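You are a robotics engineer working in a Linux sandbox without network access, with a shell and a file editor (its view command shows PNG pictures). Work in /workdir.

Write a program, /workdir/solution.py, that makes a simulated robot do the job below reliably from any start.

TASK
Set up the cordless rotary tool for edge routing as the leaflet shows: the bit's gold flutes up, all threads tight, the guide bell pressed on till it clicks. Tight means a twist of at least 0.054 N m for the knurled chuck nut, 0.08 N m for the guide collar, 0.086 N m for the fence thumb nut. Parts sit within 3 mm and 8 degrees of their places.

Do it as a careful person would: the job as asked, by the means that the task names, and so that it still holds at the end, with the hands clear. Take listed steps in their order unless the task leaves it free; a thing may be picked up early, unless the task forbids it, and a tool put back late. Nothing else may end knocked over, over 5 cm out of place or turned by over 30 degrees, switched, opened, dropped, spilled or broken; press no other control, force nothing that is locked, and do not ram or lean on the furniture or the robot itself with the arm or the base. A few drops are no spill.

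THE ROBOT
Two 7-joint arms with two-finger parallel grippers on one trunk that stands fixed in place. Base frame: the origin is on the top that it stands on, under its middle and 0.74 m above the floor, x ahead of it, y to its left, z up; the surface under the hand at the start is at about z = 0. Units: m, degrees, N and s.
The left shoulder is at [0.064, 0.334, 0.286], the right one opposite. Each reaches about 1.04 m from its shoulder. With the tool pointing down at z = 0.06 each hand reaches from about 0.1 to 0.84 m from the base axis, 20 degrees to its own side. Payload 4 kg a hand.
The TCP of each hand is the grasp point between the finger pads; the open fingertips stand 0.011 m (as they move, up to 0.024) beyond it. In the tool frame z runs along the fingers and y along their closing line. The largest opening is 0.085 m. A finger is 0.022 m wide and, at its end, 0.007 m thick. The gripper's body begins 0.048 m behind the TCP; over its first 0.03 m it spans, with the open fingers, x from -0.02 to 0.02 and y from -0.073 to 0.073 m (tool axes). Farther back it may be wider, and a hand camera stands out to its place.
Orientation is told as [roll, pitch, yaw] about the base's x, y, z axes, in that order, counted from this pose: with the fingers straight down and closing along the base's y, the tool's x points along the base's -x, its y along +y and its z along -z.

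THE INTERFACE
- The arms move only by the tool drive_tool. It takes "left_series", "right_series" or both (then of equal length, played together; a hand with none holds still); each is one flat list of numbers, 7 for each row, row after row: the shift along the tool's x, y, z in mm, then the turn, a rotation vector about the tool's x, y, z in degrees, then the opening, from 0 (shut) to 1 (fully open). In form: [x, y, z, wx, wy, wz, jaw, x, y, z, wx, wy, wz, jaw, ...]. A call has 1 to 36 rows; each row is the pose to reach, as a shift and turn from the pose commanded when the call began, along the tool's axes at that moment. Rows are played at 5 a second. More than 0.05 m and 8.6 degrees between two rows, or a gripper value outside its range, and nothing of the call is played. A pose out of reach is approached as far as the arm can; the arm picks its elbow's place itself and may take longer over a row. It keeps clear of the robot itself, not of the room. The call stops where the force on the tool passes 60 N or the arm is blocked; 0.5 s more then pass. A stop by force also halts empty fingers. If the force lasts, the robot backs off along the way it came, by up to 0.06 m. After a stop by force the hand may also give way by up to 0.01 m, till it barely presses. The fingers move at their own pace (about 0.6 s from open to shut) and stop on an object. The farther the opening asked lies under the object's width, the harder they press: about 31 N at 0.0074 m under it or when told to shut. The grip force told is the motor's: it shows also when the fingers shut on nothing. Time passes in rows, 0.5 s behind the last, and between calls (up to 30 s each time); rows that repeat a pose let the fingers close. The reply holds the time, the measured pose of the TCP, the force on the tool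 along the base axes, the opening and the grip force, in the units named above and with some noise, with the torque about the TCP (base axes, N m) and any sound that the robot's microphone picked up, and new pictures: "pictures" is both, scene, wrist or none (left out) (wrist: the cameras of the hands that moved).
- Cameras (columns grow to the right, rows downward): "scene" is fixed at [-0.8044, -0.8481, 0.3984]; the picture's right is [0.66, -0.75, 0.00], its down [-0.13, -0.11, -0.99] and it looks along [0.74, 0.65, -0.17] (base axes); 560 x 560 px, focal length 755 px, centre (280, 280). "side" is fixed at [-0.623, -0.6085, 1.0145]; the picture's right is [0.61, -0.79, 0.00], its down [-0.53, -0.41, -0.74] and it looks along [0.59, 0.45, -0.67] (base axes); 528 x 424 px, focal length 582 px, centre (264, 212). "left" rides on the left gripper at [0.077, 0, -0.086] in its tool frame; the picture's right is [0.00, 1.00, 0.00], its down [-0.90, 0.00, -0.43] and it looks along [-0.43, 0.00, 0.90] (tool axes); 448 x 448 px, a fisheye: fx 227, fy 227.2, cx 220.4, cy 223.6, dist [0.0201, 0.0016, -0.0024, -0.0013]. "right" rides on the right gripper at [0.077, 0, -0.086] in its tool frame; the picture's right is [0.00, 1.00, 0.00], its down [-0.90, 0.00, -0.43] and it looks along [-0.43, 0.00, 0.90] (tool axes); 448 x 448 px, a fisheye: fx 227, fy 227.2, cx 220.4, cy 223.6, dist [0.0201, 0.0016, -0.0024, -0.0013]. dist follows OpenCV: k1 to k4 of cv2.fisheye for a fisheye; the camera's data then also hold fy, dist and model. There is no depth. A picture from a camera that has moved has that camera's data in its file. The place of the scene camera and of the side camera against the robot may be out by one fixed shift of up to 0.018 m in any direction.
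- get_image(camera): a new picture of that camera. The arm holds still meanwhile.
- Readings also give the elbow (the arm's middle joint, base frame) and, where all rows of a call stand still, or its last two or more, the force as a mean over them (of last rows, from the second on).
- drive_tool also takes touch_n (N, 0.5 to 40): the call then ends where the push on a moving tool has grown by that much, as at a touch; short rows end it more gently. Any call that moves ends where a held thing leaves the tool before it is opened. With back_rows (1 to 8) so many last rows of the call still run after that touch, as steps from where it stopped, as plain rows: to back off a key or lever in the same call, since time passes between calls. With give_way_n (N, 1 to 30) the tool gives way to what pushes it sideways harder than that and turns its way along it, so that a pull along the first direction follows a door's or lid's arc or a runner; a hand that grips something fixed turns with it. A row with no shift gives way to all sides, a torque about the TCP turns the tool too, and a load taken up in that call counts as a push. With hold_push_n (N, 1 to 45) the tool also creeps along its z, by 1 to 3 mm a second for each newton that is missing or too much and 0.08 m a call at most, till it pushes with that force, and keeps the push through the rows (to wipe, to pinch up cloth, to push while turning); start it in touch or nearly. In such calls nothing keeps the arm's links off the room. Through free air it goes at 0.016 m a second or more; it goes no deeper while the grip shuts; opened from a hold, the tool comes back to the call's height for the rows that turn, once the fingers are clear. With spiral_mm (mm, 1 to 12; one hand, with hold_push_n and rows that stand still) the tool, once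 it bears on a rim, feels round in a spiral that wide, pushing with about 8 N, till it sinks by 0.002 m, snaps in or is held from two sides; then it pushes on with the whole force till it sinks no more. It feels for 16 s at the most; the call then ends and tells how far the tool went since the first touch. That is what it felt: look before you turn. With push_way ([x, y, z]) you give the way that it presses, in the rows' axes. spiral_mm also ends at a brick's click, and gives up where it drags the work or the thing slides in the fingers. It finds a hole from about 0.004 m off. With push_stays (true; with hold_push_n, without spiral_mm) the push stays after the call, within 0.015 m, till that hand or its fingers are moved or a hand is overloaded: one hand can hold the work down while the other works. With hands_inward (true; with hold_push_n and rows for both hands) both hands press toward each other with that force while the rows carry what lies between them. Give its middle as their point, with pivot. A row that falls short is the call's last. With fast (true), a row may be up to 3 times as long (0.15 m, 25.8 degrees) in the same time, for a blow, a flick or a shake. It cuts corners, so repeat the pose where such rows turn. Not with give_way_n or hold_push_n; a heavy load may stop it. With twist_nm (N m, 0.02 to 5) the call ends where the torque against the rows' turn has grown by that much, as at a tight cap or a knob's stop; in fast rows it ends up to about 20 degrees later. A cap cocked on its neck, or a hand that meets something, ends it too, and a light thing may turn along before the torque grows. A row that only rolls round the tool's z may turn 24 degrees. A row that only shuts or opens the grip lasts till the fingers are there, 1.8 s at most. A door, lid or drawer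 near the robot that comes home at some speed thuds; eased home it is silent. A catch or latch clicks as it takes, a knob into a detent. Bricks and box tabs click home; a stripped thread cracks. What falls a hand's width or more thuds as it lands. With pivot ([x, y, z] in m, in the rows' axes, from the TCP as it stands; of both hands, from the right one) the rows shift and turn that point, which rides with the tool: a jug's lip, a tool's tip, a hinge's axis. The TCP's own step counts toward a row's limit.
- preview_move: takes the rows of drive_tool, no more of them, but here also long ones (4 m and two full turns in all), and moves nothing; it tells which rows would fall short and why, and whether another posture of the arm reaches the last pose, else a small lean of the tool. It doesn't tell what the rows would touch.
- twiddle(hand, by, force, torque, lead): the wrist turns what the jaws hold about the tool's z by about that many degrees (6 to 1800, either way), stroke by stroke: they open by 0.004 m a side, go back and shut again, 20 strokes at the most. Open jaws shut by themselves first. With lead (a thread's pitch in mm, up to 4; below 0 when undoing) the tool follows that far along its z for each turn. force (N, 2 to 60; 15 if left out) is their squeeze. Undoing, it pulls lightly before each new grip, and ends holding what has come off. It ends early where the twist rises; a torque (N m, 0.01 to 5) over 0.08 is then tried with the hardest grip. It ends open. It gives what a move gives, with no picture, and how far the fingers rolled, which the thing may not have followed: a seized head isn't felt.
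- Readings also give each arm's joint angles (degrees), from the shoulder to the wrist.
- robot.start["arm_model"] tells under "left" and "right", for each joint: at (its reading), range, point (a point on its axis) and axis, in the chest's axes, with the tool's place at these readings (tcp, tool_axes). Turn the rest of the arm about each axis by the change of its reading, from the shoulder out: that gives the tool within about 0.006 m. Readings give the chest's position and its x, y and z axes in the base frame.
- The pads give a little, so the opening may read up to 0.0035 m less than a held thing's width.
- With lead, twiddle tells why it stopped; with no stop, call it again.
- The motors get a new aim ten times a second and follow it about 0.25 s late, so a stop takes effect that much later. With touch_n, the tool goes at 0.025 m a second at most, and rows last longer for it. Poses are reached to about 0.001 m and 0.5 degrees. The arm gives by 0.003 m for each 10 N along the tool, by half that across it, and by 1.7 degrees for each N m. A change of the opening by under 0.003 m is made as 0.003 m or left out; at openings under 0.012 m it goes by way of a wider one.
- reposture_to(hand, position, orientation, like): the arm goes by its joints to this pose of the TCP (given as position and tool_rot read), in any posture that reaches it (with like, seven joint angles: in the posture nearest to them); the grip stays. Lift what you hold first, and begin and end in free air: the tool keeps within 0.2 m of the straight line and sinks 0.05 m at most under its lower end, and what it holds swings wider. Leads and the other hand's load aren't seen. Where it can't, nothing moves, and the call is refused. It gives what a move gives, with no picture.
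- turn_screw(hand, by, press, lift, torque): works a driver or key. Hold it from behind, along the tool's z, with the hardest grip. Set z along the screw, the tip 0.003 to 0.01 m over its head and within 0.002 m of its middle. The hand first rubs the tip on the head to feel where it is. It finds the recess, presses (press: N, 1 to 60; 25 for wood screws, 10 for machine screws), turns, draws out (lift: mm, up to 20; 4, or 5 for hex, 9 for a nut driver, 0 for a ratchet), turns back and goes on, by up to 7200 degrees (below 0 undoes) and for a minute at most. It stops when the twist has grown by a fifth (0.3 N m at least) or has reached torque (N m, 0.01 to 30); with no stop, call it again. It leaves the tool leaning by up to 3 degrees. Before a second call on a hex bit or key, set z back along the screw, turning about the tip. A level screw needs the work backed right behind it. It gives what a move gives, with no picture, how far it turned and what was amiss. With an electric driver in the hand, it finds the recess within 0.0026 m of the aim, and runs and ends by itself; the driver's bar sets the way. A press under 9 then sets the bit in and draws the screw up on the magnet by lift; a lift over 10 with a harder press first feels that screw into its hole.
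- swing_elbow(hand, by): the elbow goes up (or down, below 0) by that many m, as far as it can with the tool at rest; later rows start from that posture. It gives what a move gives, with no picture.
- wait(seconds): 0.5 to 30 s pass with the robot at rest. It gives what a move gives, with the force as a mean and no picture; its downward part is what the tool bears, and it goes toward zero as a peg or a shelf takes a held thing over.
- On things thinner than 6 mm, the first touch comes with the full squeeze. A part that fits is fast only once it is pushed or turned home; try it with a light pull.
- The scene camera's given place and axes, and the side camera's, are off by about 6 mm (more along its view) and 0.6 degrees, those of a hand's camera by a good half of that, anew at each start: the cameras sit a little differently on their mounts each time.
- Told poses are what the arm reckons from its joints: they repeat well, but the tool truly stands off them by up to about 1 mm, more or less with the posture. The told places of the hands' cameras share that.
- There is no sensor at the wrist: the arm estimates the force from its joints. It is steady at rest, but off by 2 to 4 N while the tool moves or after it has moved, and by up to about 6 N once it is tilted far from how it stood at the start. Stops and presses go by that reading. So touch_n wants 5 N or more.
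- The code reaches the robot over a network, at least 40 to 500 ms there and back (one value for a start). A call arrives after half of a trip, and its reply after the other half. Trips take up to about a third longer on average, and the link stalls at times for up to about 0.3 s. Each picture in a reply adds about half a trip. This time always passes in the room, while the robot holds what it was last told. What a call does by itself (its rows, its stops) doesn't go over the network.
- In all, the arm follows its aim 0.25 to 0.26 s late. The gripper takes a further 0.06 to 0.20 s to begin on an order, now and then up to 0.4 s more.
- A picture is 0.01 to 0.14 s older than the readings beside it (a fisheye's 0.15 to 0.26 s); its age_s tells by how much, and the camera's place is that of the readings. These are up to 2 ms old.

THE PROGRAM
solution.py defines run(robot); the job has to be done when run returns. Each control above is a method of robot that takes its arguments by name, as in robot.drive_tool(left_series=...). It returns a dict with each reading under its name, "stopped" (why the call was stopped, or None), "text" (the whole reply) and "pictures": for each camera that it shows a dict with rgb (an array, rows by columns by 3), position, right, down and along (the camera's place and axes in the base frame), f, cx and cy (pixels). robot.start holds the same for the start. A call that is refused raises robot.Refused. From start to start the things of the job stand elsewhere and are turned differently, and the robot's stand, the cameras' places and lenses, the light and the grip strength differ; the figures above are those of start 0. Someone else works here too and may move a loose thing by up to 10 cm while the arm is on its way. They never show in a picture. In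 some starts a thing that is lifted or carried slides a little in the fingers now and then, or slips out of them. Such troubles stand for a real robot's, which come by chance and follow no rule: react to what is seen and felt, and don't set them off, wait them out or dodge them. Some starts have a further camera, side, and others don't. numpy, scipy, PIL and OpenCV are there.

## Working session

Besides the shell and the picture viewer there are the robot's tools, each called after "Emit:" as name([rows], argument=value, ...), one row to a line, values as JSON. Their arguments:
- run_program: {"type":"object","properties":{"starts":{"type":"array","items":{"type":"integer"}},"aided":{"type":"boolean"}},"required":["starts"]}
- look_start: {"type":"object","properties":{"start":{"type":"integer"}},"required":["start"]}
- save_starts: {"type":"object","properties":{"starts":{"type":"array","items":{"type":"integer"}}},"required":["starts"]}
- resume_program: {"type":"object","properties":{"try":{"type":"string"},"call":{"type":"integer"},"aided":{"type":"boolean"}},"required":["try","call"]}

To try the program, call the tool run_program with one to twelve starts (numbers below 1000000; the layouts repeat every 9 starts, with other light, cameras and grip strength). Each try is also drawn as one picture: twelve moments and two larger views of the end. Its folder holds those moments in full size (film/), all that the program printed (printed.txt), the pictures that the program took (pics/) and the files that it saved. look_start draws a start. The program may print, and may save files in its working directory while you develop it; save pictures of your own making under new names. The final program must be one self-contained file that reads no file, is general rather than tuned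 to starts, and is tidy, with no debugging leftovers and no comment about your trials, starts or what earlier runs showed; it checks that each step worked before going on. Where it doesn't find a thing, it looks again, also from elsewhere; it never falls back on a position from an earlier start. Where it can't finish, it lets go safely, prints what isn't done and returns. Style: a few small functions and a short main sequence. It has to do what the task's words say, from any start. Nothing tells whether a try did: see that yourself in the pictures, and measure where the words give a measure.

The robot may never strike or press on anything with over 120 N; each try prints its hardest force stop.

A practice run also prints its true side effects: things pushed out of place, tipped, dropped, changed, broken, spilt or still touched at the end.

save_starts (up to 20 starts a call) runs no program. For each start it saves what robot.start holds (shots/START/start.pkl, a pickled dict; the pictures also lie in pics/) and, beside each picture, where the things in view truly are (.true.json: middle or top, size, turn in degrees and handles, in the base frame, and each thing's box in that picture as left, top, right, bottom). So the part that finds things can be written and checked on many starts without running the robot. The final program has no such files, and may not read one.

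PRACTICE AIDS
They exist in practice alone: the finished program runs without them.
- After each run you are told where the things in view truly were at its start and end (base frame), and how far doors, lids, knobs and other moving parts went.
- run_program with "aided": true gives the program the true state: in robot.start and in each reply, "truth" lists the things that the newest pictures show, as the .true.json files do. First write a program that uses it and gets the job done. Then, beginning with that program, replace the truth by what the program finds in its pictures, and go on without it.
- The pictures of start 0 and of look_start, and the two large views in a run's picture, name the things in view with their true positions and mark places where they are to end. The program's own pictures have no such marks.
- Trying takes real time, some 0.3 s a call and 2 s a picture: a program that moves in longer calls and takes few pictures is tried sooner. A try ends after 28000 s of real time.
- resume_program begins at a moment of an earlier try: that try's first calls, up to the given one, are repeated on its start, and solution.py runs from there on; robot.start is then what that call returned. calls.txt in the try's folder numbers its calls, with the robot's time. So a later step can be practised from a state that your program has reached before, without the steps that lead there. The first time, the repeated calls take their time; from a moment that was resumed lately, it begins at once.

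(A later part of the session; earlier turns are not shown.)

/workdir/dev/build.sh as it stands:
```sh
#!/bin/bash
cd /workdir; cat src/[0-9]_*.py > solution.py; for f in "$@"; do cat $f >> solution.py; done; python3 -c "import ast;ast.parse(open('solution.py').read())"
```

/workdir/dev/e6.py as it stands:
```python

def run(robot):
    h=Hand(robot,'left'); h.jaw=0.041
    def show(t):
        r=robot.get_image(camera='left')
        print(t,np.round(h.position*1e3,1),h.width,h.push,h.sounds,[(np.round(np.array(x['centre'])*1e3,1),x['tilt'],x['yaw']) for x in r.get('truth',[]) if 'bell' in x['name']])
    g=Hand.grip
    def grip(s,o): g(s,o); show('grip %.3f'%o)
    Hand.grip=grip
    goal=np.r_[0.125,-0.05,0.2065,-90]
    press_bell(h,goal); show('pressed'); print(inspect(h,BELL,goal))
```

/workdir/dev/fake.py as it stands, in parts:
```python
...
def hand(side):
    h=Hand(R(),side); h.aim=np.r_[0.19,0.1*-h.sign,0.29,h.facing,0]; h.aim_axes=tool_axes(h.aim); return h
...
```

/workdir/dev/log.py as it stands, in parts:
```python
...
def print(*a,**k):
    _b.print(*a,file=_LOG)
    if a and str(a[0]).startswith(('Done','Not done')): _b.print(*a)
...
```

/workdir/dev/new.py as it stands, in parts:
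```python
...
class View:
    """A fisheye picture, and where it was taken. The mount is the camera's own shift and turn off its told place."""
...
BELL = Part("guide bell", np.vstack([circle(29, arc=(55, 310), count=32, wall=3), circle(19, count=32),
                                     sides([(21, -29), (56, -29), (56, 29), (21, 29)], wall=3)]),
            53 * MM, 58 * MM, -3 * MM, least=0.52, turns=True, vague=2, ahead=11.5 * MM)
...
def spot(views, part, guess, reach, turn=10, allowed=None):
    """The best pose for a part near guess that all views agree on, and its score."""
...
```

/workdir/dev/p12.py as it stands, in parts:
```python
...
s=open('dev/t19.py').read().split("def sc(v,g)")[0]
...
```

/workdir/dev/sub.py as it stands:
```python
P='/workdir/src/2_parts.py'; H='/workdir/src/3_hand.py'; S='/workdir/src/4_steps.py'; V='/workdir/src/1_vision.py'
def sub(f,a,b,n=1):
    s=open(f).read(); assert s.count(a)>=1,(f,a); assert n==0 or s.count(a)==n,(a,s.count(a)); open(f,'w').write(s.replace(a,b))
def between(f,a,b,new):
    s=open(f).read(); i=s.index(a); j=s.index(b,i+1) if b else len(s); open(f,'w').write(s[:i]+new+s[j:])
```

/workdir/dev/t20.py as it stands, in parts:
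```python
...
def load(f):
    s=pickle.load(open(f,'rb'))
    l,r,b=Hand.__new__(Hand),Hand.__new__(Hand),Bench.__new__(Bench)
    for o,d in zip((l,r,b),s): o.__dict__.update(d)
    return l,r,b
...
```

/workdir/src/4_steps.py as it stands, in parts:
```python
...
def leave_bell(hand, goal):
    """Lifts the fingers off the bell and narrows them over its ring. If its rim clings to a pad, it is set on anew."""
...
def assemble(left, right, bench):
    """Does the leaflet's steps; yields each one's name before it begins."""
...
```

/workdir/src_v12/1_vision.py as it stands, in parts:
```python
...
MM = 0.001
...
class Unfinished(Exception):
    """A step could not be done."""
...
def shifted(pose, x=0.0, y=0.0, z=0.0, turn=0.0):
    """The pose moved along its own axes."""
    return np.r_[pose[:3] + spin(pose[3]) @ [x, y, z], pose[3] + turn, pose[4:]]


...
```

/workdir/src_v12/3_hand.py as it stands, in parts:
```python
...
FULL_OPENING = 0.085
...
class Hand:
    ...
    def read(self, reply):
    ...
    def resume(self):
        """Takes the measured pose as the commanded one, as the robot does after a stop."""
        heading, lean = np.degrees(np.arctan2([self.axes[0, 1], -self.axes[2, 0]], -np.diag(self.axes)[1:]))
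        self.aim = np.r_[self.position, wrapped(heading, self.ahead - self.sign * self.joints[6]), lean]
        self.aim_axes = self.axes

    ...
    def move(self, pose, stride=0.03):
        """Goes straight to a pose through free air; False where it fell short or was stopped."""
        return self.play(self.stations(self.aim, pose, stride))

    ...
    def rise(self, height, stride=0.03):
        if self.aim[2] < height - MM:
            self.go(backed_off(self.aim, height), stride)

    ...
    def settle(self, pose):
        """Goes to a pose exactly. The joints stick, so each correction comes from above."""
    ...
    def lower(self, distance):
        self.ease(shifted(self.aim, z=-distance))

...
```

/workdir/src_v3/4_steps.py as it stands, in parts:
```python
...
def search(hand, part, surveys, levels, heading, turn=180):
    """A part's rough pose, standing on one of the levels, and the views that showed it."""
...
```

Emit:
resume_program(try="runs/087_start159", call=391, aided=true)

```text
start 159: the program crashed; ended at 776 s after 30 calls; force stops 0; side effects: eg bell is still touched; picture: runs/090_start159/film.png
truly, at the start (base frame, m): collet middle [0.155, 0.08, 0.023], turned -90.0 degrees; fluted trimming bit middle [0.155, 0.13, 0.041], turned -90.0 degrees; edge fence middle [0.16, -0.338, 0.009], turned -104.0 degrees; knurled chuck nut middle [0.164, 0.19, 0.023], turned -85.0 degrees; guide collar middle [0.01, 0.093, 0.017], turned -103.0 degrees; guide bell middle [0.227, -0.228, 0.036], turned -114.0 degrees; fence thumb nut middle [0.088, -0.151, 0.007], turned -123.0 degrees; fence thumb nut middle [-0.045, -0.201, 0.007], turned -107.0 degrees; edge guide leaflet middle [0.311, 0.096, 0.133], turned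 -87.0 degrees; cordless rotary tool middle [0.125, -0.05, 0.087], turned -90.0 degrees; sander leaflet middle [0.339, -0.65, 0.133], turned -90.0 degrees
truly, at the end (base frame, m): edge fence middle [0.16, -0.338, 0.009], turned -104.0 degrees; knurled chuck nut middle [0.125, -0.05, 0.169], turned -129.0 degrees; guide collar middle [0.125, -0.05, 0.158], turned -43.0 degrees; guide bell middle [0.131, -0.066, 0.214], turned -87.0 degrees; fence thumb nut middle [0.088, -0.151, 0.007], turned -123.0 degrees; fence thumb nut middle [-0.045, -0.201, 0.007], turned -107.0 degrees; cordless rotary tool middle [0.125, -0.05, 0.087], turned -90.0 degrees; edge guide leaflet middle [0.311, 0.096, 0.133], turned -87.0 degrees; worn sanding sleeve middle [0.125, -0.74, 0.117], turned -90.0 degrees; new rubber drum middle [0.145, -0.91, 0.03], turned -90.0 degrees; sander leaflet middle [0.339, -0.65, 0.133], turned -90.0 degrees
grip 0.041 [125.  -61.2 236.6] 0.0576 0.1 [] [(array([125., -64., 222.]), 2, -90.0)]
grip 0.068 [124.8 -60.5 205.1] 0.0679 -0.9 [] [(array([130., -64., 193.]), 3, -89.0)]
grip 0.041 [125.5 -61.2 235.1] 0.0576 0.5 [] [(array([125., -65., 221.]), 3, -89.0)]
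grip 0.068 [125.  -60.5 206.1] 0.0677 -2.2 [] [(array([130., -64., 195.]), 3, -89.0)]
grip 0.041 [125.5 -61.1 234.6] 0.0576 -0.2 [] [(array([125., -65., 221.]), 4, -88.0)]
grip 0.068 [125.2 -60.6 206.2] 0.0677 -0.8 [] [(array([131., -65., 195.]), 3, -88.0)]
grip 0.041 [125.2 -61.1 234.8] 0.0576 -1.8 [] [(array([125., -65., 221.]), 4, -87.0)]
grip 0.068 [125.  -61.1 225. ] 0.0679 -1.3 [] [(array([131., -66., 214.]), 4, -87.0)]
Traceback (most recent call last):
  File "solution.py", line 1626, in run
    press_bell(h,goal); show('pressed'); print(inspect(h,BELL,goal))
    ~~~~~~~~~~^^^^^^^^
  File "solution.py", line 1546, in press_bell
    leave_bell(hand, goal)
    ~~~~~~~~~~^^^^^^^^^^^^
  File "solution.py", line 1541, in leave_bell
    raise Unfinished("the bell clings to the fingers")
<run_path>.Unfinished: the bell clings to the fingers
```

```bash
cd /workdir; python3 - <<'E'
exec(open('dev/sub.py').read())
between(S,'def leave_bell(hand, goal):','def assemble(','''def has_clicked(hand):
    return re.search("snap|click", " ".join(hand.sounds)) is not None


def press_bell(hand, goal):
    """Presses the bell down until it clicks, with both fingertips on its ring."""
    hand.rise(goal[2] + 0.03, stride=0.005)
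    hand.grip(0.041)
    clings = hand.width > 0.045  # its thin rim has come up with a pad: then it is pressed home by the rim
    if clings:
        hand.lower(0.04)
    else:
        hand.settle(shifted(goal, z=0.028))
    for _ in range(20):
        if has_clicked(hand) or hand.push > 52:
            break
        hand.move(shifted(hand.aim, z=-2 * MM))
    if clings:
        hand.resume()
        hand.grip(FULL_OPENING)
    if not has_clicked(hand):
        raise Unfinished("the bell does not click")
    return goal


''')
E
cat >> dev/e6.py <<'E'
_mv=Hand.move
def _m(s,p,*a,**k):
    r=_mv(s,p,*a,**k); print('  ',np.round(s.position*1e3,1),s.width,s.push,s.sounds); return r
Hand.move=_m
E
dev/build.sh dev/e6.py; awk 'length>120' src/*
```

```text
(no output)
```

Emit:
resume_program(try="runs/087_start159", call=391, aided=true)

```text
start 159: the program ran to its end; ended at 754 s after 23 calls; force stops 0; side effects: none; picture: runs/091_start159/film.png
truly, at the start (base frame, m): collet middle [0.155, 0.08, 0.023], turned -90.0 degrees; fluted trimming bit middle [0.155, 0.13, 0.041], turned -90.0 degrees; edge fence middle [0.16, -0.338, 0.009], turned -104.0 degrees; knurled chuck nut middle [0.164, 0.19, 0.023], turned -85.0 degrees; guide collar middle [0.01, 0.093, 0.017], turned -103.0 degrees; guide bell middle [0.227, -0.228, 0.036], turned -114.0 degrees; fence thumb nut middle [0.088, -0.151, 0.007], turned -123.0 degrees; fence thumb nut middle [-0.045, -0.201, 0.007], turned -107.0 degrees; edge guide leaflet middle [0.311, 0.096, 0.133], turned -87.0 degrees; cordless rotary tool middle [0.125, -0.05, 0.087], turned -90.0 degrees; sander leaflet middle [0.339, -0.65, 0.133], turned -90.0 degrees
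truly, at the end (base frame, m): fluted trimming bit middle [0.125, -0.05, 0.183], turned -89.0 degrees; edge fence middle [0.16, -0.338, 0.009], turned -104.0 degrees; knurled chuck nut middle [0.125, -0.05, 0.169], turned -129.0 degrees; guide collar middle [0.125, -0.05, 0.158], turned -43.0 degrees; guide bell middle [0.125, -0.063, 0.189], turned -90.0 degrees; fence thumb nut middle [0.088, -0.151, 0.007], turned -123.0 degrees; fence thumb nut middle [-0.045, -0.201, 0.007], turned -107.0 degrees; cordless rotary tool middle [0.125, -0.05, 0.087], turned -90.0 degrees; edge guide leaflet middle [0.311, 0.096, 0.133], turned -87.0 degrees; worn sanding sleeve middle [0.125, -0.74, 0.117], turned -90.0 degrees; new rubber drum middle [0.145, -0.91, 0.03], turned -90.0 degrees; sander leaflet middle [0.339, -0.65, 0.133], turned -90.0 degrees
grip 0.041 [125.  -61.2 236.6] 0.0576 0.1 [] [(array([125., -64., 222.]), 2, -90.0)]
   [126.3 -61.5 206.5] 0.0576 7.0 []
   [125.8 -61.4 205.6] 0.0576 9.8 []
   [125.8 -61.5 205.6] 0.0576 13.6 []
   [125.8 -61.6 205.5] 0.0576 18.0 []
   [125.8 -61.7 205.4] 0.0576 22.1 []
   [126.  -61.5 204.4] 0.0576 23.8 ['snap']
grip 0.085 [124.9 -61.  192.9] 0.0852 0.5 ['snap'] [(array([125., -63., 189.]), 0, -90.0)]
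pressed [124.9 -61.  192.9] 0.0852 0.5 ['snap'] [(array([125., -63., 189.]), 0, -90.0)]
   [125.5 -60.8 231. ] 0.0852 0.9 ['snap']
grip 0.085 [125.6 -60.7 230.6] 0.0852 1.0 ['snap'] [(array([125., -63., 189.]), 0, -90.0)]
   [125.1 -49.6 230.7] 0.0852 0.1 ['snap']
   [124.7 -49.8 230.9] 0.0852 -1.4 ['snap']
[ 1.24468061e-01 -4.98344940e-02  2.07032469e-01 -8.94400040e+01]
```

```bash
cd /workdir; python3 - <<'E'
exec(open('dev/sub.py').read())
sub(S,'''        hand.resume()
        hand.grip(FULL_OPENING)
    if not has''','''        hand.grip(FULL_OPENING)
    if not has''')
E
cat dev/res.py dev/e4.py; ls runs/086_start139/*.state runs/082_start10[5-8]/*.state | tr '\n' ' '; grep -h "^== \|^Step" runs/086_start139/log.txt | tr '\n' ' '
```

```text
def resume_from(robot,state):
    left,right=Hand(robot,'left'),Hand(robot,'right'); bench=Bench.__new__(Bench)
    now=[dict(h.__dict__) for h in (left,right)]
    _load(state,left,right,bench)
    for h,d in zip((left,right),now):
        h.__dict__.update({k:v for k,v in d.items() if k not in('mount','mount_weight')}); h.jaw=h.width
    _BENCH[0]=bench
    return left,right,bench

def run(robot):
    import os
    robot=_Robot(robot)
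    state,what,*more=open('/workdir/dev/which.txt').read().split()
    left,right,bench=resume_from(robot,'/workdir/runs/'+state)
    b=bench.boxes[-1]; bell=np.r_[b[0]-b[1]@[14*MM,0,5*MM],np.degrees(np.arctan2(b[1][1,0],b[1][0,0]))]
    shaft=bench.shaft
    try:
        for m in more: exec(m)
        if what=='fence': fit(left, bench, FENCE, shifted(bell, x=32 * MM, z=10 * MM), entry=19 * MM)
        elif what=='bit': fit(right, bench, BIT, placed(shaft, shaft[2] + 45 * MM), entry=21 * MM)
        elif what=='collet':
            with bench.minding(bench.rack, (0, 0, 28), (0, 0, 28), 3): fit(right, bench, COLLET, shifted(shaft, z=8 * MM), entry=12 * MM)
        elif what=='bell':
            bell=placed(shaft,shaft[2]+39.5*MM); fit(left, bench, BELL, shifted(bell, z=MM), entry=0.06, fasten=partial(press_bell, left, bell))
        elif what!='none': screw_on(left, bench, THUMB_NUT, shifted(bell, 45 * MM, float(what)*MM, 24 * MM), entry=6 * MM, travel=3.6 * MM, lead=0.7, torque=0.15)
        print('Done')
    except Unfinished as t: print('Not done',t)
    withdraw(left,bench); withdraw(right,bench)
runs/082_start105/s111.state runs/082_start105/s170.state runs/082_start105/s236.state runs/082_start105/s323.state runs/082_start105/s41.state runs/082_start105/s425.state runs/082_start105/s532.state runs/082_start105/s602.state runs/082_start106/s136.state runs/082_start106/s197.state runs/082_start106/s264.state runs/082_start106/s329.state runs/082_start106/s41.state runs/082_start106/s433.state runs/082_start106/s570.state runs/082_start106/s694.state runs/082_start107/s109.state runs/082_start107/s169.state runs/082_start107/s236.state runs/082_start107/s299.state runs/082_start107/s399.state runs/082_start107/s41.state runs/082_start107/s458.state runs/082_start107/s579.state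 runs/082_start108/s124.state runs/082_start108/s182.state runs/082_start108/s251.state runs/082_start108/s339.state runs/082_start108/s41.state runs/082_start108/s439.state runs/082_start108/s495.state runs/082_start108/s558.state runs/086_start139/s108.state runs/086_start139/s170.state runs/086_start139/s290.state runs/086_start139/s353.state runs/086_start139/s41.state runs/086_start139/s455.state runs/086_start139/s857.state runs/086_start139/s923.state == #0 t 0.0 real 0 Step: finding the tool == #41 t 58.5 real 56 Step: collet == #108 t 150.5 real 160 Step: bit == #170 t 236.8 real 266 Step: chuck nut == #290 t 488.3 real 552 Step: guide collar == #353 t 642.5 real 790 Step: guide bell == #455 t 783.0 real 938 Step: fence == #857 t 1310.4 real 1694 Step: first thumb nut == #923 t 1555.8 real 2063 Step: second thumb nut 
```

```bash
cd /workdir; echo '086_start139/s353.state bell right.rise(0.35) right.park() left.make_ready() calibrate(left,CHUCK_TOP,placed(shaft,shaft[2]+13*MM),shaft[2]+0.065) left.sounds.clear()' > dev/which.txt; dev/build.sh dev/log.py dev/res.py dev/e4.py
```

```text
(no output)
```

Emit:
resume_program(try="runs/086_start139", call=353, aided=true)

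```text
start 139: the program ran to its end; ended at 785 s after 103 calls; force stops 0; side effects: none; picture: runs/092_start139/film.png
truly, at the start (base frame, m): collet middle [0.155, 0.13, 0.023], turned -90.0 degrees; fluted trimming bit middle [0.155, 0.18, 0.041], turned -90.0 degrees; edge fence middle [0.256, -0.209, 0.009], turned -95.0 degrees; knurled chuck nut middle [0.141, 0.235, 0.023], turned -90.0 degrees; guide collar middle [0.034, 0.123, 0.017], turned -96.0 degrees; guide bell middle [0.15, -0.155, 0.036], turned -111.0 degrees; fence thumb nut middle [0.008, -0.13, 0.007], turned -104.0 degrees; fence thumb nut middle [0.014, -0.088, 0.007], turned -81.0 degrees; edge guide leaflet middle [0.333, 0.119, 0.133], turned -91.0 degrees; cordless rotary tool middle [0.125, 0.0, 0.087], turned -90.0 degrees; sander leaflet middle [0.339, -0.6, 0.133], turned -90.0 degrees
truly, at the end (base frame, m): fluted trimming bit middle [0.125, 0.0, 0.183], turned -95.0 degrees; edge fence middle [0.256, -0.209, 0.009], turned -95.0 degrees; knurled chuck nut middle [0.125, 0.0, 0.169], turned -135.0 degrees; guide collar middle [0.125, 0.0, 0.158], turned -52.0 degrees; guide bell middle [0.125, -0.014, 0.189], turned -90.0 degrees; fence thumb nut middle [0.008, -0.13, 0.007], turned -104.0 degrees; fence thumb nut middle [0.014, -0.088, 0.007], turned -81.0 degrees; cordless rotary tool middle [0.125, 0.0, 0.087], turned -90.0 degrees; worn sanding sleeve middle [0.125, -0.69, 0.117], turned -90.0 degrees; edge guide leaflet middle [0.333, 0.119, 0.133], turned -91.0 degrees; new rubber drum middle [0.145, -0.86, 0.03], turned -90.0 degrees
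Done
```

```bash
cd /workdir; d=$(ls -d runs/092*); grep -v "q \[\|settle\|ELBOW" $d/log.txt | cut -c1-170 | tail -28; echo; grep -h "sight_held.*bell" runs/082_start10[5-9]/log.txt | cut -c1-150; dev/build.sh
```

```text
    SCORE chuck_nut calibrate 0.18
  tri chuck nut [125.34   0.35 180.04 -90.  ] guess [124.4   -0.34 180.02 -90.  ] mount [-1.47  0.28  3.58] [-0.63  1.1  -0.29] each [127.31  -1.83 180.02 -90.  ] [125.09
    spot #35 guide bell 2 [ 151.16 -140.03   53.   -111.  ] 0.82
  plan guide bell [ 147.03 -150.76   45.   -111.      0.  ] [-146.0, -76.0]
    SCORE guide_bell pick_standing 0.24
    SCORE guide_bell pick_standing 0.35
  tri guide bell [ 154.53 -142.28   53.63 -111.55] guess [ 151.16 -140.03   53.   -111.  ] mount [-1.16 -0.5   2.46] [-0.83  0.97 -0.3 ] each [ 156.59 -141.16   50.96 -11
    SCORE guide_bell take 0.35
  shows #50 guide bell True [ 154.53 -142.28   53.63 -111.55] [0.0683, 0.0851]
  ease [ 150.3  -152.98   45.63 -111.55    0.  ] [ 150.  -153.2   46. ]
  shut 0.0577 [ 150.1 -153.3   46.4] [-0.3, 1.9, 2.0]
    hold guide bell 0.0 [-11.87   0.    -7.23] lean 0.0
    TRUE in hand guide bell [ 0.89  0.08 10.3 ] tilt 0 yaw -0.4453170889353828 w 0.0577
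    sight_held #59 guide bell [ 155.38 -141.21   81.05 -111.55    1.28] expected [ 154.75 -142.15   82.53 -111.55]
    TRUE in hand guide bell [ 1.42 -0.42 10.3 ] tilt 0 yaw 0.0 w 0.0577
    sight_held #66 guide bell [124.63   1.54 281.92 -90.     0.85] expected [124.59  -0.74 283.55 -90.  ]
    ! #75 t=755 l [124.3 -12.8 200.8] [-1.4, 0.2, 0.4] w 0.0577 stopped in row 6 (left hand): touch
    ! #76 t=756 l [124.8 -12.5 200.8] [-1.1, 1.5, 0.3] w 0.0577 stopped in row 4 (left hand): touch
  ease [125.   -11.89 196.29 -90.     0.  ] [124.8 -12.5 200.8]
  lower [-1.1, 1.5, 0.3] top [124.79  -0.64 208.05 -90.  ]
    ! #91 t=772 l [124.2  -1.3 228.7] [-0.8, 7.0, 31.9] w 0.0409 heard: snap
    ! #92 t=773 l [124.   -0.7 241.4] [-1.3, -0.2, -0.6] w 0.0392 stopped in row 1 (left hand): the held thing left the tool; the commanded pose is now the measured one
  SHORT [124.75  -0.21 241.52 -90.     0.  ] [124.   -0.7 241.4] [62.9, 9.2, -18.3, 110.1, 3.4, 61.1, 7.3]
    TRUE moved guide bell [125. -14. 189.] yaw -90.0 tilt 0
    SCORE guide_bell sight_on_tool 0.15
    SCORE guide_bell sight_on_tool 0.22
  tri guide bell [124.22  -0.86 207.44 -90.01] guess [124.4   -0.34 206.52 -90.  ] mount [-1.02 -0.89  1.82] [-0.94  0.9  -0.3 ] each [125.15   0.32 205.43 -89.58] [123.1
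Done

    sight_held #387 guide bell [ 233.8  -215.72   83.61 -114.32    0.34] expected [ 233.17 -215.73   82.65 -114.32]
    sight_held #394 guide bell [126.52 -49.41 284.26 -90.     0.43] expected [126.11 -49.63 283.45 -90.  ]
    sight_held #392 guide bell [ 173.02 -188.83   83.73  -92.11    1.22] expected [ 173.01 -189.05   83.62  -92.11]
    sight_held #399 guide bell [125.35 -50.21 284.29 -90.     0.28] expected [125.36 -49.94 283.22 -90.  ]
    sight_held #363 guide bell [ 178.15 -207.08   82.92  -92.2     0.55] expected [ 178.45 -208.13   83.67  -92.2 ]
    sight_held #370 guide bell [124.92 -48.24 280.85 -90.     0.45] expected [125.3  -49.92 282.15 -90.  ]
    sight_held #399 guide bell [ 160.97 -189.35   82.97  -87.61    1.26] expected [ 161.31 -189.41   83.2   -87.61]
    sight_held #406 guide bell [126.66 -49.14 283.39 -90.     1.  ] expected [126.95 -49.11 283.52 -90.  ]
    sight_held #370 guide bell [ 163.03 -212.13   85.17  -69.     -0.15] expected [ 163.52 -210.9    83.28  -69.  ]
    sight_held #377 guide bell [122.66 -51.36 286.44 -90.     0.16] expected [123.58 -49.23 284.   -90.  ]
```

```bash
cd /workdir; grep -l "held thing left" runs/082*/log.txt | wc -l; cp solution.py dev/new.py; cat > dev/t38.py <<'E'
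import sys,json,glob,numpy as np
sys.path.insert(0,'dev')
from new import *
from PIL import Image
def pic(f):
    d=json.load(open(f)); d['rgb']=np.array(Image.open(f[:-4]+'png').convert('RGB')); return d
for d,g,zz in (('runs/092_start139',np.r_[0.1246,0,0.283,-90],None),('runs/086_start139',np.r_[0.1246,0,0.283,-90],None)):
    for f in sorted(glob.glob(d+'/pics/*_left.json')):
        if 'true' in f: continue
        p=pic(f)
        if abs(p['position'][0]-0.124)<0.004 and abs(p['position'][1]+0.0885)<0.004 and 0.355<p['position'][2]<0.375:
            v=View(p,np.zeros(6)); print(f,p['position'],max(spot([v],BELL,shifted(g,z=z*MM),8*MM,turn=0)[1] for z in (-6,-3,0,3)))
E
python3 dev/t38.py; rm -rf src_v13; cp -r src src_v13; cat src/[0-9]_*.py | cmp - solution.py && echo plain; awk 'length>120' solution.py; md5sum solution.py; sed -n '/^def has_clicked/,/^def assemble/p' solution.py
```

```text
10
runs/092_start139/pics/468_left.json [0.1245, -0.0898, 0.3628] 0.6998685
runs/086_start139/pics/471_left.json [0.126, -0.0879, 0.3688] 0.66807413
plain
bab272ce317a8c4fc359118e766873ca  solution.py
def has_clicked(hand):
    return re.search("snap|click", " ".join(hand.sounds)) is not None


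def press_bell(hand, goal):
    """Presses the bell down until it clicks, with both fingertips on its ring."""
    hand.rise(goal[2] + 0.03, stride=0.005)
    hand.grip(0.041)
    clings = hand.width > 0.045  # its thin rim has come up with a pad: then it is pressed home by the rim
    if clings:
        hand.lower(0.04)
    else:
        hand.settle(shifted(goal, z=0.028))
    for _ in range(20):
        if has_clicked(hand) or hand.push > 52:
            break
        hand.move(shifted(hand.aim, z=-2 * MM))
    if clings:
        hand.grip(FULL_OPENING)
    if not has_clicked(hand):
        raise Unfinished("the bell does not click")
    return goal


def assemble(left, right, bench):
```

Emit:
run_program(starts=[162,163,164,165,166,167,168,169,170,171,172,173])

```text
start 162: the program ran to its end; ended at 1363 s after 597 calls; force stops 0; side effects: none; picture: runs/093_start162/film.png
truly, at the start (base frame, m): collet middle [0.155, 0.08, 0.023], turned -90.0 degrees; fluted trimming bit middle [0.155, 0.13, 0.041], turned -90.0 degrees; edge fence middle [0.3, -0.306, 0.009], turned -117.0 degrees; knurled chuck nut middle [0.166, 0.168, 0.023], turned -90.0 degrees; guide collar middle [0.065, 0.132, 0.017], turned -57.0 degrees; guide bell middle [0.162, -0.203, 0.036], turned -87.0 degrees; fence thumb nut middle [0.037, -0.115, 0.007], turned -107.0 degrees; fence thumb nut middle [0.08, -0.208, 0.007], turned -65.0 degrees; edge guide leaflet middle [0.311, 0.076, 0.133], turned -97.0 degrees; cordless rotary tool middle [0.125, -0.05, 0.087], turned -90.0 degrees
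truly, at the end (base frame, m): fluted trimming bit middle [0.125, -0.05, 0.183], turned -83.0 degrees; edge fence middle [0.125, -0.082, 0.215], turned -89.0 degrees; knurled chuck nut middle [0.125, -0.05, 0.169], turned -43.0 degrees; guide collar middle [0.125, -0.05, 0.158], turned -72.0 degrees; guide bell middle [0.125, -0.063, 0.189], turned -90.0 degrees; fence thumb nut middle [0.105, -0.095, 0.223], turned -83.0 degrees; fence thumb nut middle [0.145, -0.095, 0.223], turned 156.0 degrees; cordless rotary tool middle [0.125, -0.05, 0.087], turned -89.0 degrees; worn sanding sleeve middle [0.125, -0.74, 0.117], turned -90.0 degrees; edge guide leaflet middle [0.311, 0.076, 0.133], turned -97.0 degrees; new rubber drum middle [0.145, -0.91, 0.03], turned -90.0 degrees; sander leaflet middle [0.339, -0.65, 0.133], turned -90.0 degrees
Step: finding the tool
Step: collet
Step: bit
Step: chuck nut
Step: guide collar
Step: guide bell
Step: fence
Step: first thumb nut
Step: second thumb nut
Done: the tool is set up for edge routing.

start 163: the program ran to its end; ended at 1510 s after 608 calls; force stops 0; side effects: none; picture: runs/093_start163/film.png
truly, at the start (base frame, m): collet middle [0.155, 0.08, 0.023], turned -90.0 degrees; fluted trimming bit middle [0.155, 0.13, 0.041], turned -90.0 degrees; edge fence middle [0.268, -0.243, 0.009], turned -59.0 degrees; knurled chuck nut middle [0.163, 0.188, 0.023], turned -95.0 degrees; guide collar middle [0.079, 0.12, 0.017], turned -119.0 degrees; guide bell middle [0.17, -0.224, 0.036], turned -68.0 degrees; fence thumb nut middle [0.081, -0.196, 0.007], turned -103.0 degrees; fence thumb nut middle [0.027, -0.14, 0.007], turned -103.0 degrees; edge guide leaflet middle [0.341, 0.105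, 0.133], turned -88.0 degrees; cordless rotary tool middle [0.125, -0.05, 0.087], turned -90.0 degrees; sander leaflet middle [0.339, -0.65, 0.133], turned -90.0 degrees; scrap tray middle [0.115, -0.52, 0.015], turned -90.0 degrees
truly, at the end (base frame, m): edge fence middle [0.125, -0.082, 0.215], turned -89.0 degrees; knurled chuck nut middle [0.125, -0.05, 0.169], turned -140.0 degrees; guide collar middle [0.125, -0.05, 0.158], turned -149.0 degrees; guide bell middle [0.125, -0.063, 0.189], turned -90.0 degrees; fence thumb nut middle [0.105, -0.095, 0.223], turned 12.0 degrees; fence thumb nut middle [0.145, -0.095, 0.223], turned -84.0 degrees; cordless rotary tool middle [0.125, -0.05, 0.087], turned -90.0 degrees; worn sanding sleeve middle [0.125, -0.74, 0.117], turned -90.0 degrees; edge guide leaflet middle [0.341, 0.105, 0.133], turned -88.0 degrees; new rubber drum middle [0.145, -0.91, 0.03], turned -90.0 degrees; sander leaflet middle [0.339, -0.65, 0.133], turned -90.0 degrees
Step: finding the tool
Step: collet
Step: bit
Step: chuck nut
Step: guide collar
Step: guide bell
Step: fence
Step: first thumb nut
Step: second thumb nut
Done: the tool is set up for edge routing.

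start 164: the program ran to its end; ended at 1515 s after 724 calls; force stops 0; side effects: none; picture: runs/093_start164/film.png
truly, at the start (base frame, m): collet middle [0.155, 0.08, 0.023], turned -90.0 degrees; fluted trimming bit middle [0.155, 0.13, 0.041], turned -90.0 degrees; edge fence middle [0.26, -0.335, 0.009], turned -70.0 degrees; knurled chuck nut middle [0.153, 0.165, 0.023], turned -100.0 degrees; guide collar middle [0.029, 0.106, 0.017], turned -91.0 degrees; guide bell middle [0.272, -0.203, 0.036], turned -94.0 degrees; fence thumb nut middle [0.129, -0.213, 0.007], turned -98.0 degrees; fence thumb nut middle [-0.03, -0.251, 0.007], turned -72.0 degrees; sander leaflet middle [0.339, -0.65, 0.133], turned -90.0 degrees; scrap tray middle [0.115, -0.52, 0.015], turned -90.0 degrees; edge guide leaflet middle [0.301, 0.15, 0.133], turned -93.0 degrees; cordless rotary tool middle [0.125, -0.05, 0.087], turned -90.0 degrees; worn sanding sleeve middle [0.125, -0.74, 0.117], turned -90.0 degrees
truly, at the end (base frame, m): fluted trimming bit middle [0.125, -0.05, 0.183], turned -82.0 degrees; edge fence middle [0.126, -0.082, 0.215], turned -89.0 degrees; knurled chuck nut middle [0.125, -0.05, 0.169], turned -9.0 degrees; guide collar middle [0.125, -0.05, 0.158], turned -30.0 degrees; guide bell middle [0.125, -0.064, 0.189], turned -89.0 degrees; fence thumb nut middle [0.106, -0.096, 0.223], turned 140.0 degrees; fence thumb nut middle [0.146, -0.095, 0.223], turned -77.0 degrees; cordless rotary tool middle [0.125, -0.05, 0.087], turned -89.0 degrees; worn sanding sleeve middle [0.125, -0.74, 0.117], turned -90.0 degrees; edge guide leaflet middle [0.301, 0.15, 0.133], turned -93.0 degrees; new rubber drum middle [0.145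, -0.91, 0.03], turned -90.0 degrees; sander leaflet middle [0.339, -0.65, 0.133], turned -90.0 degrees
Step: finding the tool
Step: collet
Step: bit
Step: chuck nut
Step: guide collar
Step: guide bell
Step: fence
Step: first thumb nut
Step: second thumb nut
Done: the tool is set up for edge routing.

start 165: the program ran to its end; ended at 1310 s after 610 calls; force stops 0; side effects: none; picture: runs/093_start165/film.png
truly, at the start (base frame, m): collet middle [0.155, 0.08, 0.023], turned -90.0 degrees; fluted trimming bit middle [0.155, 0.13, 0.041], turned -90.0 degrees; edge fence middle [0.266, -0.3, 0.009], turned -76.0 degrees; knurled chuck nut middle [0.161, 0.157, 0.023], turned -94.0 degrees; guide collar middle [0.064, 0.118, 0.017], turned -86.0 degrees; guide bell middle [0.132, -0.179, 0.036], turned -94.0 degrees; fence thumb nut middle [0.058, -0.206, 0.007], turned -110.0 degrees; fence thumb nut middle [-0.011, -0.187, 0.007], turned -78.0 degrees; edge guide leaflet middle [0.295, 0.155, 0.133], turned -91.0 degrees; sander leaflet middle [0.339, -0.65, 0.133], turned -90.0 degrees; cordless rotary tool middle [0.125, -0.05, 0.087], turned -90.0 degrees; scrap tray middle [0.115, -0.52, 0.015], turned -90.0 degrees; worn sanding sleeve middle [0.125, -0.74, 0.117], turned -90.0 degrees
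truly, at the end (base frame, m): edge fence middle [0.126, -0.083, 0.215], turned -90.0 degrees; knurled chuck nut middle [0.125, -0.05, 0.169], turned -33.0 degrees; guide collar middle [0.125, -0.05, 0.158], turned -24.0 degrees; guide bell middle [0.125, -0.064, 0.189], turned -90.0 degrees; fence thumb nut middle [0.105, -0.095, 0.223], turned 0.0 degrees; fence thumb nut middle [0.145, -0.095, 0.223], turned -67.0 degrees; cordless rotary tool middle [0.125, -0.05, 0.087], turned -89.0 degrees; worn sanding sleeve middle [0.125, -0.74, 0.117], turned -90.0 degrees; edge guide leaflet middle [0.295, 0.155, 0.133], turned -91.0 degrees; new rubber drum middle [0.145, -0.91, 0.03], turned -90.0 degrees; sander leaflet middle [0.339, -0.65, 0.133], turned -90.0 degrees
Step: finding the tool
Step: collet
Step: bit
Step: chuck nut
Step: guide collar
Step: guide bell
Step: fence
Step: first thumb nut
Step: second thumb nut
Done: the tool is set up for edge routing.

start 166: the program ran to its end; ended at 1446 s after 638 calls; force stops 0; side effects: none; picture: runs/093_start166/film.png
truly, at the start (base frame, m): fluted trimming bit middle [0.155, 0.18, 0.041], turned -90.0 degrees; edge fence middle [0.256, -0.209, 0.009], turned -95.0 degrees; knurled chuck nut middle [0.141, 0.235, 0.023], turned -90.0 degrees; guide collar middle [0.034, 0.123, 0.017], turned -96.0 degrees; guide bell middle [0.15, -0.155, 0.036], turned -111.0 degrees; fence thumb nut middle [0.008, -0.13, 0.007], turned -103.0 degrees; fence thumb nut middle [0.014, -0.088, 0.007], turned -81.0 degrees; edge guide leaflet middle [0.333, 0.119, 0.133], turned -91.0 degrees; cordless rotary tool middle [0.125, 0.0, 0.087], turned -90.0 degrees
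truly, at the end (base frame, m): fluted trimming bit middle [0.125, 0.0, 0.183], turned -83.0 degrees; edge fence middle [0.125, -0.032, 0.215], turned -90.0 degrees; guide collar middle [0.125, 0.0, 0.158], turned -50.0 degrees; guide bell middle [0.125, -0.014, 0.189], turned -89.0 degrees; fence thumb nut middle [0.145, -0.045, 0.223], turned -133.0 degrees; fence thumb nut middle [0.105, -0.045, 0.223], turned -76.0 degrees; cordless rotary tool middle [0.125, 0.0, 0.087], turned -89.0 degrees; worn sanding sleeve middle [0.125, -0.69, 0.117], turned -90.0 degrees; edge guide leaflet middle [0.333, 0.119, 0.133], turned -91.0 degrees; new rubber drum middle [0.145, -0.86, 0.03], turned -90.0 degrees
Step: finding the tool
Step: collet
Step: bit
Step: chuck nut
Step: guide collar
Step: guide bell
Step: fence
Step: first thumb nut
Step: second thumb nut
Done: the tool is set up for edge routing.

start 167: the program ran to its end; ended at 1407 s after 699 calls; force stops 0; side effects: none; picture: runs/093_start167/film.png
truly, at the start (base frame, m): fluted trimming bit middle [0.155, 0.13, 0.041], turned -90.0 degrees; edge fence middle [0.228, -0.331, 0.009], turned -72.0 degrees; knurled chuck nut middle [0.165, 0.177, 0.023], turned -88.0 degrees; guide collar middle [0.087, 0.149, 0.017], turned -114.0 degrees; guide bell middle [0.211, -0.179, 0.036], turned -99.0 degrees; fence thumb nut middle [0.012, -0.135, 0.007], turned -110.0 degrees; fence thumb nut middle [0.05, -0.111, 0.007], turned -95.0 degrees; edge guide leaflet middle [0.307, 0.139, 0.133], turned -85.0 degrees; cordless rotary tool middle [0.125, -0.05, 0.087], turned -90.0 degrees
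truly, at the end (base frame, m): edge fence middle [0.125, -0.082, 0.215], turned -90.0 degrees; guide collar middle [0.125, -0.05, 0.158], turned -114.0 degrees; guide bell middle [0.125, -0.064, 0.189], turned -90.0 degrees; fence thumb nut middle [0.105, -0.095, 0.223], turned -118.0 degrees; fence thumb nut middle [0.145, -0.095, 0.223], turned -96.0 degrees; cordless rotary tool middle [0.125, -0.05, 0.087], turned -90.0 degrees; edge guide leaflet middle [0.307, 0.139, 0.133], turned -85.0 degrees; new rubber drum middle [0.145, -0.91, 0.03], turned -90.0 degrees; sander leaflet middle [0.339, -0.65, 0.133], turned -90.0 degrees
Step: finding the tool
Step: collet
Step: bit
Step: chuck nut
Step: guide collar
Step: guide bell
Step: fence
Step: first thumb nut
Step: second thumb nut
Done: the tool is set up for edge routing.

start 168: the program ran to its end; ended at 1520 s after 709 calls; force stops 0; side effects: none; picture: runs/093_start168/film.png
truly, at the start (base frame, m): collet middle [0.155, 0.08, 0.023], turned -90.0 degrees; fluted trimming bit middle [0.155, 0.13, 0.041], turned -90.0 degrees; edge fence middle [0.16, -0.338, 0.009], turned -104.0 degrees; knurled chuck nut middle [0.164, 0.19, 0.023], turned -85.0 degrees; guide collar middle [0.01, 0.093, 0.017], turned -103.0 degrees; guide bell middle [0.227, -0.228, 0.036], turned -114.0 degrees; fence thumb nut middle [0.088, -0.151, 0.007], turned -123.0 degrees; fence thumb nut middle [-0.045, -0.201, 0.007], turned -107.0 degrees; sander leaflet middle [0.339, -0.65, 0.133], turned -90.0 degrees; edge guide leaflet middle [0.311, 0.096, 0.133], turned -87.0 degrees; cordless rotary tool middle [0.125, -0.05, 0.087], turned -90.0 degrees; worn sanding sleeve middle [0.125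, -0.74, 0.117], turned -90.0 degrees; scrap tray middle [0.115, -0.52, 0.015], turned -90.0 degrees
truly, at the end (base frame, m): edge fence middle [0.125, -0.082, 0.215], turned -90.0 degrees; knurled chuck nut middle [0.125, -0.05, 0.169], turned -127.0 degrees; guide collar middle [0.125, -0.05, 0.158], turned 18.0 degrees; guide bell middle [0.125, -0.064, 0.189], turned -90.0 degrees; fence thumb nut middle [0.145, -0.095, 0.223], turned -73.0 degrees; fence thumb nut middle [0.105, -0.095, 0.223], turned -129.0 degrees; cordless rotary tool middle [0.125, -0.05, 0.087], turned -89.0 degrees; worn sanding sleeve middle [0.125, -0.74, 0.117], turned -90.0 degrees; edge guide leaflet middle [0.311, 0.096, 0.133], turned -87.0 degrees; new rubber drum middle [0.145, -0.91, 0.03], turned -90.0 degrees; sander leaflet middle [0.339, -0.65, 0.133], turned -90.0 degrees
Step: finding the tool
Step: collet
Step: bit
Step: chuck nut
Step: guide collar
Step: guide bell
Step: fence
Step: first thumb nut
Step: second thumb nut
Done: the tool is set up for edge routing.

start 169: the program ran to its end; ended at 1392 s after 697 calls; force stops 0; side effects: none; picture: runs/093_start169/film.png
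truly, at the start (base frame, m): collet middle [0.155, 0.08, 0.023], turned -90.0 degrees; fluted trimming bit middle [0.155, 0.13, 0.041], turned -90.0 degrees; edge fence middle [0.29, -0.298, 0.009], turned -112.0 degrees; knurled chuck nut middle [0.164, 0.167, 0.023], turned -89.0 degrees; guide collar middle [0.091, 0.151, 0.017], turned -86.0 degrees; guide bell middle [0.173, -0.202, 0.036], turned -92.0 degrees; fence thumb nut middle [0.058, -0.183, 0.007], turned -91.0 degrees; fence thumb nut middle [0.024, -0.252, 0.007], turned -70.0 degrees; edge guide leaflet middle [0.313, 0.086, 0.133], turned -82.0 degrees; cordless rotary tool middle [0.125, -0.05, 0.087], turned -90.0 degrees; sander leaflet middle [0.339, -0.65, 0.133], turned -90.0 degrees
truly, at the end (base frame, m): fluted trimming bit middle [0.125, -0.05, 0.183], turned -90.0 degrees; edge fence middle [0.126, -0.083, 0.215], turned -89.0 degrees; knurled chuck nut middle [0.125, -0.05, 0.169], turned -43.0 degrees; guide collar middle [0.125, -0.05, 0.158], turned -86.0 degrees; guide bell middle [0.125, -0.064, 0.189], turned -89.0 degrees; fence thumb nut middle [0.106, -0.096, 0.223], turned -85.0 degrees; fence thumb nut middle [0.146, -0.095, 0.223], turned -171.0 degrees; cordless rotary tool middle [0.125, -0.05, 0.087], turned -89.0 degrees; worn sanding sleeve middle [0.125, -0.74, 0.117], turned -90.0 degrees; edge guide leaflet middle [0.313, 0.086, 0.133], turned -82.0 degrees; new rubber drum middle [0.145, -0.91, 0.03], turned -90.0 degrees; sander leaflet middle [0.339, -0.65, 0.133], turned -90.0 degrees
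Step: finding the tool
Step: collet
Step: bit
Step: chuck nut
Step: guide collar
Step: guide bell
Step: fence
Step: first thumb nut
Step: second thumb nut
Trying again: the thumb nut has been moved.
Done: the tool is set up for edge routing.

start 170: the program ran to its end; ended at 1519 s after 604 calls; force stops 0; side effects: none; picture: runs/093_start170/film.png
truly, at the start (base frame, m): collet middle [0.155, 0.08, 0.023], turned -90.0 degrees; fluted trimming bit middle [0.155, 0.13, 0.041], turned -90.0 degrees; edge fence middle [0.28, -0.203, 0.009], turned -76.0 degrees; knurled chuck nut middle [0.148, 0.156, 0.023], turned -91.0 degrees; guide collar middle [0.055, 0.103, 0.017], turned -70.0 degrees; guide bell middle [0.178, -0.221, 0.036], turned -92.0 degrees; fence thumb nut middle [0.093, -0.186, 0.007], turned -108.0 degrees; fence thumb nut middle [-0.025, -0.122, 0.007], turned -112.0 degrees; edge guide leaflet middle [0.303, 0.159, 0.133], turned -96.0 degrees; cordless rotary tool middle [0.125, -0.05, 0.087], turned -90.0 degrees
truly, at the end (base frame, m): edge fence middle [0.126, -0.083, 0.215], turned -89.0 degrees; knurled chuck nut middle [0.125, -0.05, 0.169], turned 123.0 degrees; guide collar middle [0.125, -0.05, 0.158], turned -14.0 degrees; guide bell middle [0.125, -0.063, 0.189], turned -89.0 degrees; fence thumb nut middle [0.106, -0.095, 0.223], turned -164.0 degrees; fence thumb nut middle [0.146, -0.095, 0.223], turned -118.0 degrees; cordless rotary tool middle [0.125, -0.05, 0.087], turned -89.0 degrees; edge guide leaflet middle [0.303, 0.159, 0.133], turned -96.0 degrees; new rubber drum middle [0.145, -0.91, 0.03], turned -90.0 degrees; sander leaflet middle [0.339, -0.65, 0.133], turned -90.0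 degrees
Step: finding the tool
Step: collet
Step: bit
Step: chuck nut
Step: guide collar
Step: guide bell
Step: fence
Step: first thumb nut
Step: second thumb nut
Done: the tool is set up for edge routing.

start 171: the program ran to its end; ended at 1270 s after 607 calls; force stops 0; side effects: none; picture: runs/093_start171/film.png
truly, at the start (base frame, m): collet middle [0.155, 0.08, 0.023], turned -90.0 degrees; fluted trimming bit middle [0.155, 0.13, 0.041], turned -90.0 degrees; edge fence middle [0.3, -0.306, 0.009], turned -117.0 degrees; knurled chuck nut middle [0.166, 0.168, 0.023], turned -89.0 degrees; guide collar middle [0.065, 0.132, 0.017], turned -57.0 degrees; guide bell middle [0.162, -0.203, 0.036], turned -87.0 degrees; fence thumb nut middle [0.037, -0.115, 0.007], turned -107.0 degrees; fence thumb nut middle [0.08, -0.207, 0.007], turned -65.0 degrees; edge guide leaflet middle [0.311, 0.076, 0.133], turned -97.0 degrees; cordless rotary tool middle [0.125, -0.05, 0.087], turned -90.0 degrees
truly, at the end (base frame, m): edge fence middle [0.126, -0.082, 0.215], turned -89.0 degrees; knurled chuck nut middle [0.125, -0.05, 0.169], turned -43.0 degrees; guide collar middle [0.125, -0.05, 0.158], turned -26.0 degrees; guide bell middle [0.125, -0.064, 0.189], turned -89.0 degrees; fence thumb nut middle [0.106, -0.096, 0.223], turned -89.0 degrees; fence thumb nut middle [0.146, -0.095, 0.223], turned 167.0 degrees; cordless rotary tool middle [0.125, -0.05, 0.087], turned -89.0 degrees; edge guide leaflet middle [0.311, 0.076, 0.133], turned -97.0 degrees; new rubber drum middle [0.145, -0.91, 0.03], turned -90.0 degrees; sander leaflet middle [0.339, -0.65, 0.133], turned -90.0 degrees
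Step: finding the tool
Step: collet
Step: bit
Step: chuck nut
Step: guide collar
Step: guide bell
Step: fence
Step: first thumb nut
Step: second thumb nut
Done: the tool is set up for edge routing.

start 172: the program ran to its end; ended at 1715 s after 764 calls; force stops 0; side effects: none; picture: runs/093_start172/film.png
truly, at the start (base frame, m): fluted trimming bit middle [0.155, 0.13, 0.041], turned -90.0 degrees; edge fence middle [0.268, -0.243, 0.009], turned -59.0 degrees; knurled chuck nut middle [0.163, 0.188, 0.023], turned -95.0 degrees; guide collar middle [0.079, 0.12, 0.017], turned -119.0 degrees; guide bell middle [0.17, -0.224, 0.036], turned -68.0 degrees; fence thumb nut middle [0.081, -0.196, 0.007], turned -103.0 degrees; fence thumb nut middle [0.027, -0.14, 0.007], turned -103.0 degrees; edge guide leaflet middle [0.341, 0.106, 0.133], turned -88.0 degrees; cordless rotary tool middle [0.125, -0.05, 0.087], turned -90.0 degrees
truly, at the end (base frame, m): edge fence middle [0.126, -0.082, 0.215], turned -89.0 degrees; knurled chuck nut middle [0.125, -0.05, 0.169], turned -140.0 degrees; guide collar middle [0.125, -0.05, 0.158], turned -152.0 degrees; guide bell middle [0.125, -0.064, 0.189], turned -89.0 degrees; fence thumb nut middle [0.106, -0.095, 0.223], turned -62.0 degrees; fence thumb nut middle [0.146, -0.095, 0.223], turned -109.0 degrees; cordless rotary tool middle [0.125, -0.05, 0.087], turned -89.0 degrees; edge guide leaflet middle [0.341, 0.106, 0.133], turned -88.0 degrees; new rubber drum middle [0.145, -0.91, 0.03], turned -90.0 degrees; sander leaflet middle [0.339, -0.65, 0.133], turned -90.0 degrees
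Step: finding the tool
Step: collet
Step: bit
Step: chuck nut
Step: guide collar
Step: guide bell
Step: fence
Step: first thumb nut
Step: second thumb nut
Trying again: the thumb nut has slid in the fingers.
Trying again: the thumb nut slipped out of the fingers.
Done: the tool is set up for edge routing.

start 173: the program ran to its end; ended at 1558 s after 667 calls; force stops 0; side effects: none; picture: runs/093_start173/film.png
truly, at the start (base frame, m): collet middle [0.155, 0.08, 0.023], turned -90.0 degrees; fluted trimming bit middle [0.155, 0.13, 0.041], turned -90.0 degrees; edge fence middle [0.26, -0.335, 0.009], turned -70.0 degrees; knurled chuck nut middle [0.153, 0.165, 0.023], turned -100.0 degrees; guide collar middle [0.029, 0.106, 0.017], turned -91.0 degrees; guide bell middle [0.272, -0.203, 0.036], turned -94.0 degrees; fence thumb nut middle [0.129, -0.213, 0.007], turned -98.0 degrees; fence thumb nut middle [-0.03, -0.251, 0.007], turned -72.0 degrees; edge guide leaflet middle [0.301, 0.15, 0.133], turned -93.0 degrees; cordless rotary tool middle [0.125, -0.05, 0.087], turned -90.0 degrees; sander leaflet middle [0.339, -0.65, 0.133], turned -90.0 degrees
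truly, at the end (base frame, m): edge fence middle [0.125, -0.082, 0.215], turned -90.0 degrees; knurled chuck nut middle [0.125, -0.05, 0.169], turned -24.0 degrees; guide collar middle [0.125, -0.05, 0.158], turned -29.0 degrees; guide bell middle [0.125, -0.064, 0.189], turned -90.0 degrees; fence thumb nut middle [0.105, -0.095, 0.223], turned 138.0 degrees; fence thumb nut middle [0.145, -0.095, 0.223], turned -82.0 degrees; cordless rotary tool middle [0.125, -0.05, 0.087], turned -89.0 degrees; worn sanding sleeve middle [0.125, -0.74, 0.117], turned -90.0 degrees; edge guide leaflet middle [0.301, 0.15, 0.133], turned -93.0 degrees; new rubber drum middle [0.145, -0.91, 0.03], turned -90.0 degrees; sander leaflet middle [0.339, -0.65, 0.133], turned -90.0 degrees
Step: finding the tool
Step: collet
Step: bit
Step: chuck nut
Step: guide collar
Step: guide bell
Step: fence
Step: first thumb nut
Step: second thumb nut
Done: the tool is set up for edge routing.
```

```bash
cd /workdir && md5sum solution.py && wc -l solution.py && python3 -c "import ast;ast.parse(open('solution.py').read());print('parses')" && grep -nE "open\(|pickle|np\.load|imread|imwrite|truth" solution.py | head
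```

```text
bab272ce317a8c4fc359118e766873ca  solution.py
1614 solution.py
parses
```

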